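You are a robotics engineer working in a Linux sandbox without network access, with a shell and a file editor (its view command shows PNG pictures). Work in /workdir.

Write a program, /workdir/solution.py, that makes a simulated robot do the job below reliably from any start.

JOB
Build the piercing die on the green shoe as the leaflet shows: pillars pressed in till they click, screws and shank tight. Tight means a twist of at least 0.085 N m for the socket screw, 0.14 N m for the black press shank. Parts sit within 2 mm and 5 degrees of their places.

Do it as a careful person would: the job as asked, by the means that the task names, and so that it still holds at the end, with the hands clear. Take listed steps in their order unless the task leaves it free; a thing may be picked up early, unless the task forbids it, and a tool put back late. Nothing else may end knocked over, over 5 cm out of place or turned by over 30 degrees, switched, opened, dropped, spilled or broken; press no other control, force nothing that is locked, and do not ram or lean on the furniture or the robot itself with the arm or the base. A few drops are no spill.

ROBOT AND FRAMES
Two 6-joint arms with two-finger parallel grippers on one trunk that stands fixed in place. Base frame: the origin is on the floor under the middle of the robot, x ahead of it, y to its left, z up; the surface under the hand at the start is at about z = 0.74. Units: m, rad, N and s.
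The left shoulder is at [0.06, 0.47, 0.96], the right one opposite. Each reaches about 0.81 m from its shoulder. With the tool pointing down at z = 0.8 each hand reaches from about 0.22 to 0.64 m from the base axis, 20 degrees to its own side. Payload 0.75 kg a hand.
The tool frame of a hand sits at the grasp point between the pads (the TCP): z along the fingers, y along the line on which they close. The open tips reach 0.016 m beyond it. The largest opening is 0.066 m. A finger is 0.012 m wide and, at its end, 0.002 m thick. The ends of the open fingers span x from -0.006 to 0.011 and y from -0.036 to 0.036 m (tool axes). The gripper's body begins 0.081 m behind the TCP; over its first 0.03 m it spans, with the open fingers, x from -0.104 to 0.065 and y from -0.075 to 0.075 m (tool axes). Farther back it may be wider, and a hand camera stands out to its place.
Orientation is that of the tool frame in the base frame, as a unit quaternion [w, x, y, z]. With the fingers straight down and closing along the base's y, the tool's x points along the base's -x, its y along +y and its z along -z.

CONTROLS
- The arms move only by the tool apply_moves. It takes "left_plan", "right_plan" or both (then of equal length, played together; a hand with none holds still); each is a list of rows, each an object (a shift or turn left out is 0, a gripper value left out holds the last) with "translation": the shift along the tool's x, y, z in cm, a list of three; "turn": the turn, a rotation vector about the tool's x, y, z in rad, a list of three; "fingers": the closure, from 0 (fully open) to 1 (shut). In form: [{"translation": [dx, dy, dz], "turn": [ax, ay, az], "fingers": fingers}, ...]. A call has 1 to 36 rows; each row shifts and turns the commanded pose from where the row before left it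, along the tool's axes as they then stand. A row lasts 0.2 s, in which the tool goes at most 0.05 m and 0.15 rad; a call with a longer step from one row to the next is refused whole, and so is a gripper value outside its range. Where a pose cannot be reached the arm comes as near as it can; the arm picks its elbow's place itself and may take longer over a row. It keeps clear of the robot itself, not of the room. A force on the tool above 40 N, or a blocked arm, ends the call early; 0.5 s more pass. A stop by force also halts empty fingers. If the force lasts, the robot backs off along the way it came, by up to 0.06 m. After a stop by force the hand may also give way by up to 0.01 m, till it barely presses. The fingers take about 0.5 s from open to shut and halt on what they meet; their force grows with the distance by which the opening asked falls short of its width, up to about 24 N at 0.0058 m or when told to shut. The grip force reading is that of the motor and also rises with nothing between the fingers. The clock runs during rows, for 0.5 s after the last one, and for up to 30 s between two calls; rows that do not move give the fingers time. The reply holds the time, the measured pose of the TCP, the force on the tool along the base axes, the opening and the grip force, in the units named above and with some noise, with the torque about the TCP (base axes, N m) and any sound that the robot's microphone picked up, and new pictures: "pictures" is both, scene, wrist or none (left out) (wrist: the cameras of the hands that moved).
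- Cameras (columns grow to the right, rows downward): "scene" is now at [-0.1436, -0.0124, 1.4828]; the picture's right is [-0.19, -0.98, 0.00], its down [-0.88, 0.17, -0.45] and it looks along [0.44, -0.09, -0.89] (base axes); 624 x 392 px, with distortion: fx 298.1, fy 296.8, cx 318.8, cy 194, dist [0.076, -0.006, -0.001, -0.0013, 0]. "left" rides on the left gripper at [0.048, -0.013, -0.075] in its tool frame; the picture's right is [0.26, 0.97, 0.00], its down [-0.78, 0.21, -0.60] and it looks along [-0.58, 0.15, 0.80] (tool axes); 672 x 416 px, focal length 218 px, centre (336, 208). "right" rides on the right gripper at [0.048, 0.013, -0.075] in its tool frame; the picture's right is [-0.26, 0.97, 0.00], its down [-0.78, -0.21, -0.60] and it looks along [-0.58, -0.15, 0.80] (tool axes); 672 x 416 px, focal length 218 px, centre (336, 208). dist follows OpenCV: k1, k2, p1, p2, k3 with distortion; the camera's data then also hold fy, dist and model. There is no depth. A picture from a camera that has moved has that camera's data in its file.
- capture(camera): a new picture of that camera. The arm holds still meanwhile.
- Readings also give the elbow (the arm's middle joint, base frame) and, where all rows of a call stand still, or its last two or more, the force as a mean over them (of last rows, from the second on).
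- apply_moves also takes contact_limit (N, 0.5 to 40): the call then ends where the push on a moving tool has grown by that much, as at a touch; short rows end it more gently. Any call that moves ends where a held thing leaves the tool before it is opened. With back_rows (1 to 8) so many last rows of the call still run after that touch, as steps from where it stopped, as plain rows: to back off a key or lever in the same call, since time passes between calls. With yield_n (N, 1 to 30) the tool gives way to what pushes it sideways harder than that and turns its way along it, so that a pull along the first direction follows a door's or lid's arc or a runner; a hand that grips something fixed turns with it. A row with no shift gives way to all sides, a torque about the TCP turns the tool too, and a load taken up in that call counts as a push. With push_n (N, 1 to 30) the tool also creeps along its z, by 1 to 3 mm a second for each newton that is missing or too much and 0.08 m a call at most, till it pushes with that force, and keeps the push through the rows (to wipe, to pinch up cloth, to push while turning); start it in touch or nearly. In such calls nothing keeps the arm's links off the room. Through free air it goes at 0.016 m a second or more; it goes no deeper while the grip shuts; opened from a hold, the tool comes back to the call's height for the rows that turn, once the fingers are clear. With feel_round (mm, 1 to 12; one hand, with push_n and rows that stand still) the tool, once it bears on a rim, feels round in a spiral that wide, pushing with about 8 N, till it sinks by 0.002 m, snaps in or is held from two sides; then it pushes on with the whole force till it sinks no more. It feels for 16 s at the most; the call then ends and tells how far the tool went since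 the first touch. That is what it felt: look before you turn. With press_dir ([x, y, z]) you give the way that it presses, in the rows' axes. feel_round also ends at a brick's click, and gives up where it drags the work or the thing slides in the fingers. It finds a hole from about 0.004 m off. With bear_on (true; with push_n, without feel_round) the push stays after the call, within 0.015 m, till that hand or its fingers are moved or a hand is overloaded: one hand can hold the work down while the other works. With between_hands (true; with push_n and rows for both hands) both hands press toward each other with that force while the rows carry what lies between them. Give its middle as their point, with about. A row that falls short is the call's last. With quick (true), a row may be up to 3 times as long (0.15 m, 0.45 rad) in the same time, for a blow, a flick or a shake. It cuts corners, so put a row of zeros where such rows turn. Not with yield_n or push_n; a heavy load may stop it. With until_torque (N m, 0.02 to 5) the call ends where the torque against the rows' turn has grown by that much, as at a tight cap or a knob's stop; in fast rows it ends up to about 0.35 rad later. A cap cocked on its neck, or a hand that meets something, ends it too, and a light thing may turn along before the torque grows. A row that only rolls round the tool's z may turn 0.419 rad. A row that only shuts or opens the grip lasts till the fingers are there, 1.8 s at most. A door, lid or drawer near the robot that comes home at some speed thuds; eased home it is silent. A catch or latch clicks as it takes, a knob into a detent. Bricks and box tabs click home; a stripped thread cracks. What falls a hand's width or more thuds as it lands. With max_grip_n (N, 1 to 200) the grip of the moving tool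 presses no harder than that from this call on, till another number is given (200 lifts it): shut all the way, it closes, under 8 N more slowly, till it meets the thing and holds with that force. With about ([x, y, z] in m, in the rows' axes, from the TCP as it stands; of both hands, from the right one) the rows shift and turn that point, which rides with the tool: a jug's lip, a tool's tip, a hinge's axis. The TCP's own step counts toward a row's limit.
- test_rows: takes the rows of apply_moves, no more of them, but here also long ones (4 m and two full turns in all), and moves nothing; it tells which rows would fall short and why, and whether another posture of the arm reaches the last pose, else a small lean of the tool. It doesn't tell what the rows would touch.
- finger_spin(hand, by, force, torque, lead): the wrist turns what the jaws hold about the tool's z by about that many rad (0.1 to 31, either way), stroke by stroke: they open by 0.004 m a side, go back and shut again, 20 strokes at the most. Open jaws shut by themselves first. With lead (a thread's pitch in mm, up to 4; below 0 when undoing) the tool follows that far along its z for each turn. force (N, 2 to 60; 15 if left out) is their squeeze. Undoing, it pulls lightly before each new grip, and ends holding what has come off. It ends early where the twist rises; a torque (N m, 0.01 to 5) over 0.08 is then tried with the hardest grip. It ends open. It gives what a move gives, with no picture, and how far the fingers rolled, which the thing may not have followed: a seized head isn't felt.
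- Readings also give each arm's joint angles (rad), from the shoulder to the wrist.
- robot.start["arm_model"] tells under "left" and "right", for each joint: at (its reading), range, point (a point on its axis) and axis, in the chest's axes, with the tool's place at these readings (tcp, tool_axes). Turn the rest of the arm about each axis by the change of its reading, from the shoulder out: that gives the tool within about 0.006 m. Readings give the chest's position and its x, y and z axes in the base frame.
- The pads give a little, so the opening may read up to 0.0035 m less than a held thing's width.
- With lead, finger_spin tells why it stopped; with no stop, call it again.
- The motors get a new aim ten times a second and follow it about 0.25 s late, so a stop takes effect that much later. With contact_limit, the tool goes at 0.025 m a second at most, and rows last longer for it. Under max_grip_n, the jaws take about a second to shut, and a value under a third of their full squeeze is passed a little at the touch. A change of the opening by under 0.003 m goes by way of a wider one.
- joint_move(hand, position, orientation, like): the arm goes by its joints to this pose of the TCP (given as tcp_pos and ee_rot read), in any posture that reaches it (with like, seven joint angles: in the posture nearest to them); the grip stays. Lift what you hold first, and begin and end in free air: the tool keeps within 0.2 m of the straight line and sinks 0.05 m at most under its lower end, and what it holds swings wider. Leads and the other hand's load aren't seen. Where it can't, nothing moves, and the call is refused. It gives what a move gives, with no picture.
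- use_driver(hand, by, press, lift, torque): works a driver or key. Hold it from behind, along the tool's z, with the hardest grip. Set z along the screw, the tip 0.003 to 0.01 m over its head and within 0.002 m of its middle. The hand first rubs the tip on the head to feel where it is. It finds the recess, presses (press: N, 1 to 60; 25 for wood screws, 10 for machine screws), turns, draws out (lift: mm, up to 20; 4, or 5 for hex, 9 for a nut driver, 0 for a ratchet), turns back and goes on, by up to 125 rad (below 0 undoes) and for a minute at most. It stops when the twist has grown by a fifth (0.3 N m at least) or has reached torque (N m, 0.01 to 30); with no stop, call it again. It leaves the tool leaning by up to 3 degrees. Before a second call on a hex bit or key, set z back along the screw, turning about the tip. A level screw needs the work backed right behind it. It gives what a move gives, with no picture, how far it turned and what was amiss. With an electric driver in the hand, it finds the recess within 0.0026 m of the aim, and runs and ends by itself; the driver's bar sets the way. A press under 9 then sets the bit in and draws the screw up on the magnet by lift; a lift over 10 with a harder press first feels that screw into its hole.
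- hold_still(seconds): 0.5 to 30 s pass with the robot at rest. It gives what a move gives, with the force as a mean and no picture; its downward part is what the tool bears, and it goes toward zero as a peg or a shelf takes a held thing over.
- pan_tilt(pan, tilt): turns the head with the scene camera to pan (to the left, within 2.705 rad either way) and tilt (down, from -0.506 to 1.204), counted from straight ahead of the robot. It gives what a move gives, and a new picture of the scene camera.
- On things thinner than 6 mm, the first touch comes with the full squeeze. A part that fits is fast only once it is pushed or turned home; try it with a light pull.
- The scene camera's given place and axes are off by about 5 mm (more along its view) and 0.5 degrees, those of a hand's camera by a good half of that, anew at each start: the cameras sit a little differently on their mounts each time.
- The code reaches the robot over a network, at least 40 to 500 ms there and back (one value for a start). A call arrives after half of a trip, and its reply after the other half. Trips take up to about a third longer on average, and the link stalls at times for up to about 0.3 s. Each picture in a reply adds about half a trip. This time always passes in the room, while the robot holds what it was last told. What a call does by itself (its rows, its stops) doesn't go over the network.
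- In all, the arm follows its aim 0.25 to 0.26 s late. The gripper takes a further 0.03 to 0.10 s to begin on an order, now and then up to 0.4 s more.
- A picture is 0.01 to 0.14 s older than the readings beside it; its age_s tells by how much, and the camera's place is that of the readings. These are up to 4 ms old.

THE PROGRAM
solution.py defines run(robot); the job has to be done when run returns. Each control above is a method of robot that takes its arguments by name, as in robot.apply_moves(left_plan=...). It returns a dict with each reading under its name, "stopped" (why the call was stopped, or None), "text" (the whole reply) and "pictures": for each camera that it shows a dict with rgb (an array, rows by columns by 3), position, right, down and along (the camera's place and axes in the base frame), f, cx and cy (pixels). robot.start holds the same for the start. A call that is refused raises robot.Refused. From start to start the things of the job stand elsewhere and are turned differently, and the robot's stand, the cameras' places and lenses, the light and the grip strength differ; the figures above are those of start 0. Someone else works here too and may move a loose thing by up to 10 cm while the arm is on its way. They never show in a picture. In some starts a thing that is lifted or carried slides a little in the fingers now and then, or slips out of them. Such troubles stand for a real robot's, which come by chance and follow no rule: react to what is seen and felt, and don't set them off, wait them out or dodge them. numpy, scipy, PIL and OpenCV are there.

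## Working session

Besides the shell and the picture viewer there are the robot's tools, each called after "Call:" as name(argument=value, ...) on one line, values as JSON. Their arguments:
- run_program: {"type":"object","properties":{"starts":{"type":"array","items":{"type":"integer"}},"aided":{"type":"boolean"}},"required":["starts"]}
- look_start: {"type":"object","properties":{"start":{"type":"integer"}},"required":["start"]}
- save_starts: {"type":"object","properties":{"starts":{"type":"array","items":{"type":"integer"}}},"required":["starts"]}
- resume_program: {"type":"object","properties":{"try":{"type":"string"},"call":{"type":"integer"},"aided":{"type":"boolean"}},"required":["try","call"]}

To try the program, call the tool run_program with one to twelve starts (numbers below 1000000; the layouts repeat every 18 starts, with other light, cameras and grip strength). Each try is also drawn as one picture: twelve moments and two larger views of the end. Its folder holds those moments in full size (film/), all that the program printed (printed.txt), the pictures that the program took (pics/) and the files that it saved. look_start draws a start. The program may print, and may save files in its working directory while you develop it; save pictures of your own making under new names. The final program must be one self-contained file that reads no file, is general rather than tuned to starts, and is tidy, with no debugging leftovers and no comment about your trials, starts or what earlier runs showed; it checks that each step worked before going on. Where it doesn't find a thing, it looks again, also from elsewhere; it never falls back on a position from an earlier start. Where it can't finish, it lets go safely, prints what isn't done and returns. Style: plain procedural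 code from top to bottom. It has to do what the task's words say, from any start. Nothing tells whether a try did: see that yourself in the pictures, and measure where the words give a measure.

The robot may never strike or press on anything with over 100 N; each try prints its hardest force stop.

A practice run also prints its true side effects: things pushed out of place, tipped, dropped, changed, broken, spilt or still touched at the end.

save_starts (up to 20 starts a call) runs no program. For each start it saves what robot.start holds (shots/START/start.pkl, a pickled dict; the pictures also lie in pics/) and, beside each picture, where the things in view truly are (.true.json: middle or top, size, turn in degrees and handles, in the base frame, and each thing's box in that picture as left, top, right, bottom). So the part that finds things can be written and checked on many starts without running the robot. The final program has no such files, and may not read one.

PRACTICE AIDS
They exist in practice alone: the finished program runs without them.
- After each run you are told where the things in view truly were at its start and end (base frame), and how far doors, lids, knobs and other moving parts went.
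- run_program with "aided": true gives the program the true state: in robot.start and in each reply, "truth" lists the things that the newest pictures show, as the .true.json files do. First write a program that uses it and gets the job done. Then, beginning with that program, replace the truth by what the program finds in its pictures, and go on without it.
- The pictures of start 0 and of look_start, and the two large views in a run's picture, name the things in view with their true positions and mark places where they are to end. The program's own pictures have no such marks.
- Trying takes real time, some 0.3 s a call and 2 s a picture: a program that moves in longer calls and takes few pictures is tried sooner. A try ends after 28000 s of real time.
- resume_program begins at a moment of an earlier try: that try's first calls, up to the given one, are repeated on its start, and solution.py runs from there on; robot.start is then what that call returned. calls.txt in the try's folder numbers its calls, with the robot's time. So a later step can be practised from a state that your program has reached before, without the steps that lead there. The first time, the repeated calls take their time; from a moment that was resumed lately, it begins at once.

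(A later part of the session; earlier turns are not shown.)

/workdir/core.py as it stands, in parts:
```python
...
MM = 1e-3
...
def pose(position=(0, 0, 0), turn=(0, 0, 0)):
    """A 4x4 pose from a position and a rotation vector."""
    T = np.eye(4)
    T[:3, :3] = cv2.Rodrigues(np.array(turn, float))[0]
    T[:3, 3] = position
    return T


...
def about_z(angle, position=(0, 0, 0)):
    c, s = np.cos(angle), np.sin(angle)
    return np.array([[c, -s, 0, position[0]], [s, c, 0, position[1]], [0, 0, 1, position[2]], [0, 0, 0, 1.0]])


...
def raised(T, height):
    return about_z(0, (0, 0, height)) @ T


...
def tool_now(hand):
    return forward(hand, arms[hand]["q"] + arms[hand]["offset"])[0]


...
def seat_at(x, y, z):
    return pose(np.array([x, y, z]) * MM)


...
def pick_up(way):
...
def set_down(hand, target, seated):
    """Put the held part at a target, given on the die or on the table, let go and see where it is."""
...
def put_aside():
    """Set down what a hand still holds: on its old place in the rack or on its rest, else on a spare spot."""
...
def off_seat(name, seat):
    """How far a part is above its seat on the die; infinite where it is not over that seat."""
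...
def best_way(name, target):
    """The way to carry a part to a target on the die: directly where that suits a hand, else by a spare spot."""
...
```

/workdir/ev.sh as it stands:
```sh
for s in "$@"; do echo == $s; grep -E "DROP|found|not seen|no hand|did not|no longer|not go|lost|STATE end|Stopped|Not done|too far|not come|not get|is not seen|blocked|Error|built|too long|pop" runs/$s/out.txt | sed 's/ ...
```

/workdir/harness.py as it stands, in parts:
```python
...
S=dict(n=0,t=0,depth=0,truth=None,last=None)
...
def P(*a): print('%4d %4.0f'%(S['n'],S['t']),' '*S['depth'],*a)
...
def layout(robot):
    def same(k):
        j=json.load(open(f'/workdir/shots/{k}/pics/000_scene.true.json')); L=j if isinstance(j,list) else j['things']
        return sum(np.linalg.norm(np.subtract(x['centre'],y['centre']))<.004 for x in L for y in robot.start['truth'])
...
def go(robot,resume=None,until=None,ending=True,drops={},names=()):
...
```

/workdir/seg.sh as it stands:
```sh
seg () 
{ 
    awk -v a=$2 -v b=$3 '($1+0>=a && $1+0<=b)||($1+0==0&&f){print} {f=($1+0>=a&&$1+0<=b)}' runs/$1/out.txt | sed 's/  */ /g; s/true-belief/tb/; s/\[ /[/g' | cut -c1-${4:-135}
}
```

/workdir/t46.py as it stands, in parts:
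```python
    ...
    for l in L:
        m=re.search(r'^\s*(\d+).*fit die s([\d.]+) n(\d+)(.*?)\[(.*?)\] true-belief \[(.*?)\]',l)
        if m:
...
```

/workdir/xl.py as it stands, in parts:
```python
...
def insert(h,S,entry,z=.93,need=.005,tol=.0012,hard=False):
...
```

```bash
cd /workdir && cat > solution.py <<'E'
import sys; sys.path.insert(0,'/workdir')
import harness as Hn, core as C, numpy as np
from core import *
def run(robot):
    of=C.feed; off=[np.zeros(2)]
    def feed(hand,S,entry):
        y=tool_now(hand)[:3,1]; x=np.cross(y,(0,0,1)); d=(off[0][0]*x+off[0][1]*y)*MM; d[2]=0; off[0]=np.zeros(2)
        return of(hand,pose(d)@S,entry)
    C.feed=feed
    def do_step(kind,seat,early):
        seat=seat_at(*seat); name='punch 4'
        for o in [(0,0),(1,0),(-1,0),(2,0),(-2,0),(0,1.5),(0,-1.5),(1.5,1.5),(-1.5,-1.5),(1.5,-1.5),(-1.5,1.5),(0,0)]:
            off[0]=np.array(o,float); Hn.P('TRIAL',o); Hn.S['t_step']=Hn.S['t']
            try:
                way=C.best_way(name,raised(seat,early*MM)); C.pick_up(way); C.set_down(way['hand'],way['target']@about_z(way['spins'][1]),True); C.off_seat(name,seat)
            except Trouble as e: Hn.P('TROUBLE',e); C.put_aside()
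    C.do_step=do_step
    Hn.go(robot,resume=('037_start122',515),until=10)
E
```

```text
(no output)
```

Call:
resume_program(try="037_start122", call=515, aided=true)

```text
start 122: the program ran to its end; ended at 1172 s after 1 calls; force stops 0; side effects: pd shoe was pushed out of place; picture: runs/038_start122/film.png
truly, at the start (base frame, m): bright die plate middle [0.31, 0.217, 0.765], turned -101.0 degrees; black stripper plate middle [0.408, 0.197, 0.765], turned -101.0 degrees; red die spring middle [0.362, -0.116, 0.763], turned -90.0 degrees; red die spring middle [0.408, -0.001, 0.763], turned -38.0 degrees; piercing punch middle [0.501, 0.24, 0.777], turned -93.0 degrees; piercing punch middle [0.499, 0.204, 0.777], turned -93.0 degrees; piercing punch middle [0.497, 0.168, 0.777], turned -93.0 degrees; piercing punch middle [0.495, 0.132, 0.777], turned -93.0 degrees; grey punch plate middle [0.378, -0.303, 0.765], turned -86.0 degrees; blue pressure plate middle [0.467, -0.297, 0.765], turned -86.0 degrees; guide pillar middle [0.507, 0.34, 0.819], turned -93.0 degrees; socket screw middle [0.295, 0.008, 0.757], turned -143.0 degrees; guide pillar middle [0.504, 0.285, 0.819], turned -93.0 degrees; socket screw middle [0.406, -0.161, 0.757], turned 159.0 degrees; black press shank middle [0.304, -0.233, 0.765], turned 40.0 degrees; plate rest middle [0.359, 0.207, 0.75], turned -101.0 degrees
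truly, at the end (base frame, m): bright die plate middle [0.346, -0.041, 0.767], turned -92.0 degrees; black stripper plate middle [0.346, -0.041, 0.778], turned -92.0 degrees; red die spring middle [0.344, -0.124, 0.789], turned -85.0 degrees; red die spring middle [0.348, 0.043, 0.789], turned -15.0 degrees; piercing punch middle [0.501, 0.24, 0.777], turned -93.0 degrees; piercing punch middle [0.499, 0.204, 0.777], turned -93.0 degrees; piercing punch middle [0.497, 0.168, 0.777], turned -93.0 degrees; piercing punch middle [0.495, 0.132, 0.777], turned -93.0 degrees; grey punch plate middle [0.346, -0.04, 0.817], turned -92.0 degrees; blue pressure plate middle [0.467, -0.297, 0.765], turned -86.0 degrees; guide pillar middle [0.348, 0.042, 0.8], turned -135.0 degrees; socket screw middle [0.368, 0.016, 0.772], turned -161.0 degrees; guide pillar middle [0.343, -0.124, 0.8], turned 150.0 degrees; socket screw middle [0.323, -0.097, 0.772], turned 128.0 degrees; black press shank middle [0.304, -0.233, 0.765], turned 40.0 degrees; orange hex key middle [0.552, -0.393, 0.809], turned -91.0 degrees
```

```bash
cd /workdir; tail -30 runs/038_start122/out.txt; head -5 runs/038_start122/calls.txt; tail -3 runs/038_start122/calls.txt
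```

```text
 515    0  pick_up punch 4 left c2.6 lean 20
Traceback (most recent call last):
  File "/workdir/harness.py", line 155, in go
    for step in STEPS[max(more['step'],0):until]: C.do_step(*step)
                                                  ~~~~~~~~~^^^^^^^
  File "/workdir/harness.py", line 125, in do_step
    k=[i for i,s in enumerate(STEPS) if s[:2]==step[:2]][0]; save(f'step {k} {step[0]}',step=k,home=S['home']); S['spy']=False; S['k']=k; od(*step)
                                                                                                                                          ~~^^^^^^^
  File "solution.py", line 15, in do_step
    way=C.best_way(name,raised(seat,early*MM)); C.pick_up(way); C.set_down(way['hand'],way['target']@about_z(way['spins'][1]),True); C.off_seat(name,seat)
                                                ~~~~~~~~~^^^^^
  File "/workdir/harness.py", line 45, in g
    try: r=f(*a,**k)
           ~^^^^^^^^
  File "/workdir/core.py", line 1427, in pick_up
    park(but=hand)
    ~~~~^^^^^^^^^^
  File "/workdir/core.py", line 1253, in park
    travel(hand, PARK[hand])
    ~~~~~~^^^^^^^^^^^^^^^^^^
  File "/workdir/core.py", line 1244, in travel
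    if not follow({hand: path})["cut"] and not follow({hand: straight(hand, above, T)}, True, fingers=fingers)["cut"]:
           ~~~~~~^^^^^^^^^^^^^^
  File "/workdir/core.py", line 221, in follow
    reply = link["robot"].apply_moves(**rows, **options)
  File "/workdir/harness.py", line 21, in g
    if r['time_s']-S.get('t_step',r['time_s'])>S.get('cap',420) or r['time_s']>3600: raise SystemExit('step too long')
                                                                                     ^^^^^^^^^^^^^^^^^^^^^^^^^^^^^^^^^
SystemExit: step too long
 516 1172  END cpu 9
1 1.8 s joint_move
2 3.8 s joint_move
3 7.6 s apply_moves
4 11.8 s apply_moves
5 15.9 s apply_moves
514 1156.3 s joint_move
515 1157.1 s apply_moves
516 1172.4 s apply_moves
```

```bash
cd /workdir && sed -i "s/Hn.S\['t_step'\]=Hn.S\['t'\]$/Hn.S['t_step']=Hn.S['t'] or 1e9/" solution.py && grep -n t_step solution.py && cp solution.py exp_punch.py
```

```text
13:            off[0]=np.array(o,float); Hn.P('TRIAL',o); Hn.S['t_step']=Hn.S['t'] or 1e9
```

Call:
resume_program(try="037_start122", call=515, aided=true)

```text
start 122: the program ran to its end; ended at 1917 s after 371 calls; force stops 0; side effects: pd shoe was pushed out of place; picture: runs/039_start122/film.png
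truly, at the start (base frame, m): bright die plate middle [0.31, 0.217, 0.765], turned -101.0 degrees; black stripper plate middle [0.408, 0.197, 0.765], turned -101.0 degrees; red die spring middle [0.362, -0.116, 0.763], turned -90.0 degrees; red die spring middle [0.408, -0.001, 0.763], turned -38.0 degrees; piercing punch middle [0.501, 0.24, 0.777], turned -93.0 degrees; piercing punch middle [0.499, 0.204, 0.777], turned -93.0 degrees; piercing punch middle [0.497, 0.168, 0.777], turned -93.0 degrees; piercing punch middle [0.495, 0.132, 0.777], turned -93.0 degrees; grey punch plate middle [0.378, -0.303, 0.765], turned -86.0 degrees; blue pressure plate middle [0.467, -0.297, 0.765], turned -86.0 degrees; guide pillar middle [0.507, 0.34, 0.819], turned -93.0 degrees; socket screw middle [0.295, 0.008, 0.757], turned -143.0 degrees; guide pillar middle [0.504, 0.285, 0.819], turned -93.0 degrees; socket screw middle [0.406, -0.161, 0.757], turned 159.0 degrees; black press shank middle [0.304, -0.233, 0.765], turned 40.0 degrees; plate rest middle [0.359, 0.207, 0.75], turned -101.0 degrees
truly, at the end (base frame, m): bright die plate middle [0.346, -0.041, 0.767], turned -92.0 degrees; black stripper plate middle [0.346, -0.041, 0.778], turned -92.0 degrees; red die spring middle [0.344, -0.124, 0.789], turned -85.0 degrees; red die spring middle [0.348, 0.042, 0.789], turned -14.0 degrees; piercing punch middle [0.501, 0.24, 0.777], turned -93.0 degrees; piercing punch middle [0.499, 0.204, 0.777], turned -93.0 degrees; piercing punch middle [0.497, 0.168, 0.777], turned -93.0 degrees; piercing punch middle [0.345, -0.09, 0.805], turned -104.0 degrees; grey punch plate middle [0.346, -0.041, 0.817], turned -92.0 degrees; blue pressure plate middle [0.467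, -0.297, 0.765], turned -86.0 degrees; guide pillar middle [0.348, 0.042, 0.8], turned -135.0 degrees; guide pillar middle [0.343, -0.124, 0.8], turned 150.0 degrees; socket screw middle [0.323, -0.097, 0.772], turned 128.0 degrees; black press shank middle [0.304, -0.233, 0.765], turned 40.0 degrees; green die shoe middle [0.346, -0.041, 0.762], turned -92.0 degrees; plate rest middle [0.423, -0.3, 0.75], turned -86.0 degrees
```

```bash
cd /workdir; grep -E "TRIAL|TROUBLE|stir|= feed|off_seat|fit punch . .*z\[0.7[78]|fit die|#" runs/039_start122/out.txt | sed 's/  */ /g; s/true-belief/tb/; s/\[ /[/g' | cut -c1-115
```

```text
 515 0 TRIAL (0, 0)
 532 1203 fit die s0.79 n277 [-0.1 -1.2 -0.2] tb [-6. -1.3 11. ] z
 541 1215 = feed 0.1
 547 1225 fit die s0.84 n629 [-0. 0.5 0.1] tb [-6. -1.8 11. ] z
 547 1225 fit punch 4 s0.93 n40 [0.1 0. -0.7 0.1 -0. 0. ] tb [-7. -1.3 0.2] z[0.778, 0.832] tilt 0 yaw -115.0
 547 1225 = off_seat -0.2
 547 1225 TRIAL (1, 0)
 552 1253 fit punch 4 s0.86 n37 [0.1 0.4 -0. 0. 0. -0. ] tb [-7.1 -1.7 0.2] z[0.778, 0.832] tilt 0 yaw -115.0
 561 1268 fit die s0.88 n336 [0. -0. 0.] tb [-6. -1.7 11. ] z
 566 1276 = stir 1.5 2.5 [50.4 -2.1 76.3] tilt 0.8 F[-3. -4. 1.] tz0.00 o11.7
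 571 1283 = feed -0.5
 577 1295 fit die s0.83 n775 [0. -0. -0.2] tb [-6.1 -1.7 11. ] z
 577 1295 fit punch 4 s0.87 n48 [-0.1 0.3 -0.1 0. 0.1 0. ] tb [-6.9 -1.5 -0.4] z[0.778, 0.832] tilt 0 yaw -115.0
 577 1295 = off_seat 0.4
 577 1295 TRIAL (-1, 0)
 580 1310 fit punch 4 s0.80 n36 [0. -0.2 -0.1 0. -0. -0. ] tb [-6.9 -1.3 -0.4] z[0.778, 0.832] tilt 0 yaw -115.0
 589 1324 fit die s0.88 n398 [0.2 -0.1 0.1] tb [-6.2 -1.7 11. ] z
 599 1336 = feed 0.1
 605 1349 fit die s0.83 n777 [-0.5 0.3 0. ] tb [-5.7 -1.9 11. ] z
 605 1349 fit punch 4 s0.82 n48 [0. 0. 0.1 0.1 0. -0. ] tb [-5.7 -1.5 -0.6] z[0.778, 0.832] tilt 0 yaw -113.0
 605 1349 = off_seat 0.6
 605 1349 TRIAL (2, 0)
 608 1368 fit punch 4 s0.84 n36 [0.5 -0.2 -0.1 0. -0. -0. ] tb [-6.3 -1.2 -0.5] z[0.778, 0.832] tilt 0 yaw -113.0
 617 1383 fit die s0.89 n407 [0.4 -0.4 0. ] tb [-6.1 -1.5 11. ] z
 628 1401 = stir 2.0 2.5 [48.5 -0.2 42.5] tilt 0.4 F[-3. -4. 7.] tz-0.03 o11.7
 630 1408 = stir 2.5 2.5 [49.2 -0.1 39.8] tilt 0.4 F[0. 2. 5.] tz0.06 o11.7
 631 1409 = feed -1.4
 637 1421 fit die s0.84 n763 [-0.2 0.2 -0. ] tb [-5.9 -1.7 11. ] z
 637 1421 fit punch 4 s0.90 n48 [-0. 0.3 0.5 -0.1 0.2 -0. ] tb [-5.8 -1.6 -1. ] z[0.778, 0.832] tilt 0 yaw -110.0
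 637 1421 = off_seat 1.0
 637 1421 TRIAL (-2, 0)
 640 1435 fit punch 4 s0.78 n37 [0.5 -0.5 -0.1 0. -0. -0. ] tb [-6.3 -1.1 -0.9] z[0.778, 0.832] tilt 0 yaw -110.0
 649 1449 fit die s0.87 n409 [-0.1 -0.3 0.2] tb [-5.8 -1.5 11. ] z
 654 1458 = stir 1.5 2.5 [53.6 0.1 82.6] tilt 0.7 F[-7. -9. 2.] tz0.03 o11.6
 656 1463 = stir 2.0 2.5 [53.6 -1.4 82. ] tilt 0.9 F[0. 1. 8.] tz0.00 o11.6
 657 1465 = feed 43.4
 661 1471 fit die s0.88 n390 [0.2 0.2 -0. ] tb [-6. -1.6 11. ] z
 667 1480 = stir 1.5 2.5 [51.5 -1.1 73.6] tilt 0.9 F[-2. -4. 2.] tz0.02 o11.6
 673 1488 = feed 0.6
 679 1500 fit die s0.82 n766 [-0.2 0.4 -0.1] tb [-5.8 -2.1 11. ] z
 679 1500 fit punch 4 s0.85 n48 [-0. 0.2 -0.1 0.1 0. 0. ] tb [-6.7 -1.7 -0.4] z[0.778, 0.832] tilt 0 yaw -109.0
 679 1500 = off_seat 0.4
 679 1500 TRIAL (0, 1.5)
 682 1515 fit punch 4 s0.80 n36 [0.1 -0.6 -0.1 0. -0. -0. ] tb [-6.9 -1.1 -0.3] z[0.778, 0.832] tilt 0 yaw -109.0
 694 1533 fit die s0.86 n396 [0.1 -0.7 -0. ] tb [-5.9 -1.3 11. ] z
 701 1543 = feed -0.1
 707 1555 fit die s0.84 n767 [-0.1 0.5 0. ] tb [-5.8 -1.8 11. ] z
 707 1555 fit punch 4 s0.91 n48 [-0. 0.2 0.2 0.1 -0. -0. ] tb [-5.8 -1.5 -0.7] z[0.778, 0.832] tilt 0 yaw -109.0
 707 1555 = off_seat 0.7
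 707 1555 TRIAL (0, -1.5)
 710 1572 fit punch 4 s0.80 n37 [0.6 -0.1 -0.1 0. -0. -0. ] tb [-6.4 -1.4 -0.6] z[0.778, 0.832] tilt 0 yaw -109.0
 722 1590 fit die s0.85 n408 [0.2 -0.3 0. ] tb [-6.1 -1.5 11. ] z
 731 1602 = feed -0.6
 737 1614 fit die s0.84 n776 [-0.2 0.3 -0.1] tb [-5.9 -1.8 11. ] z
 737 1614 fit punch 4 s0.89 n47 [0.1 -0.2 0.3 0. 0.1 -0. ] tb [-5.8 -1.1 -0.8] z[0.778, 0.832] tilt 0 yaw -109.0
 737 1614 = off_seat 0.8
 737 1614 TRIAL (1.5, 1.5)
 740 1631 fit punch 4 s0.80 n36 [0.2 -0.7 -0.1 0. -0. -0. ] tb [-6.1 -0.4 -0.7] z[0.778, 0.832] tilt 0 yaw -109.0
 749 1645 fit die s0.87 n394 [0.2 -0.6 0.2] tb [-6. -1.2 11. ] z
 754 1653 = stir 1.5 2.5 [46.8 -1. 80.5] tilt 0.1 F[-2. -2. 2.] tz0.01 o11.9
 760 1661 = feed 0.5
 766 1674 fit die s0.83 n778 [-0.3 0.6 -0.1] tb [-5.7 -1.8 11. ] z
 766 1674 fit punch 4 s0.89 n47 [-0. 0.5 0.5 -0.2 0.4 -0. ] tb [-5.6 -1. -1. ] z[0.778, 0.832] tilt 1 yaw -109.0
 766 1674 = off_seat 1.0
 766 1674 TRIAL (-1.5, -1.5)
 769 1690 fit punch 4 s0.80 n36 [1. -0.2 -0.1 0. 0. -0. ] tb [-6.7 -0.8 -0.9] z[0.778, 0.832] tilt 1 yaw -109.0
 779 1706 fit die s0.86 n412 [0.3 -0. 0. ] tb [-6.1 -1.8 11. ] z
 784 1714 = stir 1.5 2.5 [51.8 0.2 77.5] tilt 0.4 F[-3. -4. 2.] tz0.01 o11.7
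 792 1727 = stir 2.0 2.5 [50.6 -0.4 40.8] tilt 0.2 F[-8. -6. 4.] tz-0.03 o11.8
 794 1734 = stir 2.5 2.5 [50.7 -0.4 39.9] tilt 0.2 F[-0. 2. 4.] tz0.02 o11.8
 795 1736 = feed 1.5
 801 1748 fit die s0.83 n781 [-0.1 0. -0.1] tb [-6. -1.8 11. ] z
 801 1748 fit punch 4 s0.77 n61 [-0. -0.3 4.3 0.4 -0.1 0. ] tb [-6. -0.9 0.2] z[0.782, 0.838] tilt 5 yaw -107.0
 801 1748 = off_seat 4.8
 801 1748 TRIAL (1.5, -1.5)
 804 1762 fit punch 4 s0.83 n36 [-0.7 -0.4 -0.1 -0. -0. -0. ] tb [-5.3 -0.5 0.3] z[0.782, 0.838] tilt 5 yaw -107.0
 815 1780 fit die s0.88 n381 [0.1 -0.5 0.2] tb [-6.1 -1.3 11. ] z
 820 1788 = stir 1.5 2.5 [50.8 1.5 76.5] tilt 1.2 F[-3. -4. 1.] tz0.03 o11.8
 825 1795 = feed -1.4
 831 1808 fit die s0.83 n778 [-0.1 0.5 -0.1] tb [-6.1 -1.8 11. ] z
 831 1808 fit punch 4 s0.89 n48 [0.1 0.1 0.2 -0. 0.1 -0. ] tb [-6. -1.4 -0.7] z[0.778, 0.832] tilt 0 yaw -99.0
 831 1808 = off_seat 0.7
 831 1808 TRIAL (-1.5, 1.5)
 834 1822 fit punch 4 s0.77 n37 [0.1 -0.4 -0.1 0. -0. 0. ] tb [-6.1 -1. -0.6] z[0.778, 0.832] tilt 0 yaw -99.0
 843 1836 fit die s0.87 n400 [0.2 -0.6 0.1] tb [-6.2 -1.2 11. ] z
 853 1849 = feed 0.0
 859 1860 fit die s0.83 n777 [-0.3 0.7 -0.1] tb [-6. -1.9 11. ] z
 859 1860 fit punch 4 s0.86 n47 [0.1 -0.1 0. 0. 0.1 -0. ] tb [-7. -1.3 -0.5] z[0.778, 0.832] tilt 0 yaw -100.0
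 859 1860 = off_seat 0.5
 859 1860 TRIAL (0, 0)
 862 1880 fit punch 4 s0.80 n36 [-0.1 -0.7 -0.1 0. -0. -0. ] tb [-6.9 -0.6 -0.4] z[0.778, 0.832] tilt 0 yaw -100.0
 871 1894 fit die s0.90 n406 [0.3 -0.7 0.2] tb [-6.2 -1.2 11. ] z
 880 1905 = feed 0.2
 886 1917 fit die s0.84 n779 [-0.5 0.5 -0.3] tb [-5.7 -1.7 11. ] z
 886 1917 fit punch 4 s0.87 n47 [0. 0.1 -0.1 0.2 -0.1 0. ] tb [-5.7 -1.2 -0.4] z[0.778, 0.832] tilt 0 yaw -104.0
 886 1917 = off_seat 0.4
```

```bash
cd /workdir; bash ev.sh 037_start112 037_start116 037_start121 037_start114; grep -n "#" runs/037_start114/out.txt | cut -c1-200 | head
```

```text
== 037_start112
punch 4 did not come between the fingers
 587 1457    found punch 4 [603.  64. 778.] tilt 1 tb [-0.9 -5.5 -0.8] z[0.75, 0.804] tilt 0 yaw -90.0
 704 1726  == STATE end
The die is built.
== 037_start116
 120  456    found die plate [421. 166. 758.] tilt 29 tb [-1.7  1.8  0.6] z[0.74, 0.777] tilt 30 yaw -90.0
no hand can get at punch 1
 620 1761    found punch 1 [354. 121. 804.] tilt 1 tb [-0.5  1.2  1.2] z[0.778, 0.832] tilt 0 yaw 172.0
 711 1984  == STATE end
The die is built.
== 037_start121
pillar 1 has turned too far in the fingers
 656 1625  == STATE end
The die is built.
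== 037_start114
 416 1007    found spring 1 [392. 391. 753.] tilt 90 tb [10.9 -3.5  0.1] z[0.738, 0.768] tilt 90 yaw 131.0
 684 1620  == STATE end
The die is built.
143: 193  482     # apply_moves stopped in row 2 (left hand): the held thing left the tool; the commanded pose is now the measured one []
148: 194  483    # apply_moves stopped in row 1 (left hand): the held thing left the tool; the commanded pose is now the measured one []
254: 318  737     # apply_moves None ['heard: snap']
280: 342  790     # apply_moves None ['heard: snap']
322: 386  888    # apply_moves stopped in row 10 (left hand): the held thing left the tool; the commanded pose is now the measured one []
```

```bash
cd /workdir && . seg.sh; grep -n -B12 "did not come" runs/037_start112/out.txt | sed 's/  */ /g; s/true-belief/tb/; s/\[ /[/g' | cut -c1-130; echo; grep -n -B32 -A3 "no hand can" runs/037_start116/out.txt | sed 's/  */ /g; s/true-belief/tb/; s/\[ /[/g' | cut -c1-130; echo;  grep -n -B12 -A16 "too far" runs/037_start121/out.txt | sed 's/  */ /g; s/true-belief/tb/; s/\[ /[/g' | cut -c1-150; echo; seg 037_start114 188 205
```

```text
431- 542 1295 = move [-16. 0.1 39.2] tilt 0.3 F[1. -3. 5.] tz-0.01 o11.6
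432- 542 1295 = feed 0.7
433- 546 1302 fit die s0.65 n581 [-0.2 -0.5 -0. ] tb [-4.5 -3.2 11. ] z
434- 546 1302 fit punch 3 s0.74 n28 [0. 0.1 -1.9 -0.1 -0.2 -0. ] tb [-3.5 -3. 1.4] z[0.778, 0.832] tilt 0 yaw -117.0
435- 546 1302 = off_seat -1.4
436- 546 1302 == STATE step 12 punch
437- 546 1302 bring punch 4 [-49.5 0. 38. ] 0.5 None
438- 546 1302 pick_up punch 4 left c5.8 lean 35
439- 549 1315 fit punch 4 s0.80 n48 [-0.2 0.6 0. -0. -0. -0. ] tb [-2.3 -5.3 -0. ] z[0.75, 0.804] tilt 0 yaw -90.0
440- 549 1315 = settle 2.4
441- 553 1323 = settle 5.1
442- 553 1323 = holds NO 28.5
443:punch 4 did not come between the fingers

447- 558 1547 = move [-16.9 0.1 61.9] tilt 1.1 F[3. -1. 5.] tz0.01 o11.6
448- 559 1548 = move [-16.6 0.2 54.2] tilt 1.2 F[1. 1. 4.] tz0.09 o11.6
449- 560 1550 = move [-16.6 0.2 47.7] tilt 1.1 F[2. -3. 5.] tz0.03 o11.6
450- 561 1552 = move [-16.9 0.5 40.6] tilt 1.1 F[2. -2. 5.] tz-0.07 o11.6
451- 562 1553 = move [-16.2 1. 38.4] tilt 0.9 F[0. 0. 8.] tz-0.01 o11.6
452- 562 1553 = feed -0.1
453- 566 1560 fit die s0.62 n586 [0.9 0. 0.1] tb [-1.7 1. 11. ] z
454- 566 1560 fit punch 4 s0.94 n26 [-0.3 -0.2 -3. 0.7 0. -0. ] tb [-0.3 0.9 2.5] z[0.778, 0.832] tilt 0 yaw -127.0
455- 566 1560 = off_seat -2.5
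456- 566 1560 == STATE step 12 punch
457- 566 1560 bring punch 1 [-49.5 0. 38. ] 0.5 None
458- 566 1560 pick_up punch 1 left c0.3 lean 10
459- 569 1574 fit punch 1 s0.73 n46 [-1.5 -0.9 0. 0. -0. -0. ] tb [-2.4 2.7 -0. ] z[0.75, 0.804] tilt 0 yaw -106.0
460- 571 1578 draw_out left [635.4 401.3 750. ]
461- 572 1580 = move [-332.5 277.2 34.9] tilt 0.1 F[-2. -0. -7.] tz-0.03 o11.8
462- 573 1582 = move [-333.5 276.8 57.5] tilt 0.2 F[-1. -0. -7.] tz0.02 o11.8
463- 574 1583 held punch 1 0.74 0.75 0.75 [-0.3 0.2 0.6 0.1 0.4 -0. ] tb [-1.9 2.2 -0.3] z[0.799, 0.853] tilt 0 yaw -106.0
464- 574 1583 set_down left [-49.5 0. 38.5] True
465- 577 1593 held punch 1 0.74 0.75 0.74 [0. -0.8 0.2 -0.1 -0.5 -0. ] tb [-0.6 1.8 1.8] z[0.844, 0.899] tilt 1 yaw 174.0
466- 577 1593 fit die s0.67 n370 [-0.1 -0. -0. ] tb [-1.6 1.1 11. ] z
467- 577 1593 feed left [354.2 121.4 778.5] 43.5
468- 579 1597 = trim [-48.5 0.6 85. ] tilt 0.3 F[4. -2. 4.] tz-0.05 o11.8
469- 580 1598 = dip 6.0 [-49.7 -0.9 78.9] tilt 0.5 F[1. 0. 4.] tz-0.01 o11.8
470- 581 1600 = dip 4.0 [-49.9 -2.3 74.8] tilt 1.0 F[-3. 4. 2.] tz-0.07 o11.8
471- 582 1601 = move [-49.2 -2. 67.5] tilt 1.0 F[2. -2. 5.] tz-0.05 o11.8
472- 583 1603 = move [-48.7 -1.9 60.3] tilt 1.0 F[2. -2. 5.] tz-0.03 o11.8
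473- 584 1604 = move [-48.6 -1.7 52.7] tilt 0.9 F[2. -3. 5.] tz-0.04 o11.8
474- 585 1606 = move [-48.7 -1.1 44.7] tilt 1.0 F[2. -2. 4.] tz0.00 o11.8
475- 586 1608 = move [-48.1 -0.6 38.5] tilt 0.8 F[2. -2. 9.] tz-0.06 o11.8
476- 586 1608 = feed 0.0
477- 590 1615 fit die s0.72 n518 [-0. -0.1 -0.2] tb [-1.6 1.2 11. ] z
478- 590 1615 fit punch 1 s0.62 n23 [-0.2 0.4 -6.4 0.4 -0.7 0. ] tb [-0.9 -0. 5.9] z[0.778, 0.832] tilt 0 yaw 172.0
479:no hand can get at punch 1
480- 590 1615 look_for punch 1 0
481- 590 1615 survey 0
482- 620 1761 found punch 1 [354. 121. 804.] tilt 1 tb [-0.5 1.2 1.2] z[0.778, 0.832] tilt 0 yaw 172.0

225- 297 774 fit die s0.85 n248 [-0.4 0.6 0. ] tb [3.6 3.2 11. ] z
226- 297 774 feed left [348.8 -86.2 745.5] 16.5
227- 300 779 = trim [84.5 0.9 26.6] tilt 0.6 F[-3. 5. 1.] tz-0.01 o15.0
228- 301 780 = dip 7.6 [84.1 -0.2 22.5] tilt 0.5 F[-5. 12. 4.] tz0.01 o15.0
229- 302 785 = stir 2.0 2.5 [85. 0.7 22.2] tilt 0.5 F[5. -12. 8.] tz0.07 o15.0
230- 303 786 = dip 4.0 [86. 1.1 22.2] tilt 0.7 F[-8. 13. 3.] tz0.00 o15.0
231- 304 792 = stir 3.0 2.5 [83.8 -0.4 21.5] tilt 0.4 F[-9. 16. 5.] tz-0.05 o15.0
232- 305 793 = dip 4.0 [84. -0.1 21.5] tilt 0.3 F[1. -1. 9.] tz-0.02 o15.0
233- 305 793 = feed 16.0
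234- 305 793 draw_out left [348.8 -86.2 745.5]
235- 306 795 = move [83.1 -0.3 36.5] tilt 0.4 F[1. 0. -10.] tz0.00 o15.0
236- 309 800 held pillar 1 0.47 0.62 0.63 [4.7 -9.4 -0.8 -0.3 -9.7 -0. ] tb [3. 5.1 1.8] z[0.781, 0.896] tilt 11 yaw -97.0
237:pillar 1 has turned too far in the fingers
238- 309 800 set_down left [503.4 372.9 763.5] False
239- 312 811 held pillar 1 0.66 0.73 0.74 [-0.5 0.6 1.4 0. 0.5 0. ] tb [0.8 4.3 -1.3] z[0.801, 0.912] tilt 1 yaw -83.0
240- 312 811 feed left [503.4 372.9 763.5] 16.5
241- 315 815 = trim [-381. 140.1 43.6] tilt 0.2 F[-2. -0. 2.] tz-0.01 o15.0
242- 316 817 = dip 6.6 [-381.4 139.7 39.3] tilt 0.2 F[2. -1. 2.] tz0.06 o15.0
243- 317 821 = stir 2.0 2.5 [-381.6 137.3 34.9] tilt 0.7 F[-5. 0. 2.] tz-0.06 o15.0
244- 318 823 = move [-382. 137.8 24.9] tilt 0.5 F[1. -0. 9.] tz-0.09 o15.0
245- 319 824 = move [-381.7 138. 24.8] tilt 0.5 F[-6. 1. 9.] tz-0.02 o15.0
246- 320 829 = stir 2.0 4.0 [-380.9 138.6 24.2] tilt 0.4 F[4. -0. 12.] tz-0.03 o15.0
247- 321 830 = move [-380.9 138.8 24.2] tilt 0.3 F[3. -0. 11.] tz0.02 o15.0
248- 321 830 = feed 0.7
249- 325 837 fit pillar 1 s0.79 n138 [-1.1 0.6 0. 0.4 0.2 0. ] tb [0.8 3.9 0.5] z[0.763, 0.874] tilt 0 yaw -84.0
250- 325 837 pick_up pillar 1 left c0.7 lean 20
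251- 328 850 fit pillar 1 s0.80 n138 [0.1 -0.2 0.5 0.1 0.2 0. ] tb [0.7 4.3 -0. ] z[0.763, 0.874] tilt 0 yaw -84.0
252- 328 850 = settle 2.0
253- 330 856 draw_out left [502.4 373.3 764. ]

 190 478 = centre_on [-57.2 20.2 45.5] tilt 0.7 F[-9. 13. -1.] tz0.02 o18.3
 190 478 tighten left screw 1 [0.4 0. 0.8] 210.0
 191 479 roll -1.92 [-56.5 20.6 45.4] tilt 0.5 F[-2. 3. 0.] tz-0.05 o8.1
 192 480 roll -1.71 [-56.8 20.3 45.6] tilt 0.9 F[-9. 8. -0.] tz0.15 o7.6
 193 482 # apply_moves stopped in row 2 (left hand): the held thing left the tool; the commanded pose is now the measured one []
 193 482 roll -1.49 [-54.1 16.3 46.9] tilt 1.3 F[-2. 5. -0.] tz0.04 o0.0
 193 482 = holds NO 0.0
 193 482 = tighten False
 193 482 = holds NO 0.0
 194 483 # apply_moves stopped in row 1 (left hand): the held thing left the tool; the commanded pose is now the measured one []
 199 492 fit die s0.75 n353 [1. -0. -0.2] tb [8.2 -1.9 11. ] z
 201 495 = dip 1.1 [-56.7 21.4 46. ] tilt 0.3 F[2. -3. 5.] tz-0.07 o17.9
 204 497 = centre_on [-57.5 20.5 44.3] tilt 0.2 F[-15. 20. 0.] tz0.02 o17.9
 204 497 tighten left screw 1 [0.4 0. 0.8] 210.0
 205 499 roll -2.59 [-58.1 21.5 44.3] tilt 0.3 F[-10. 16. 3.] tz0.06 o8.0
```

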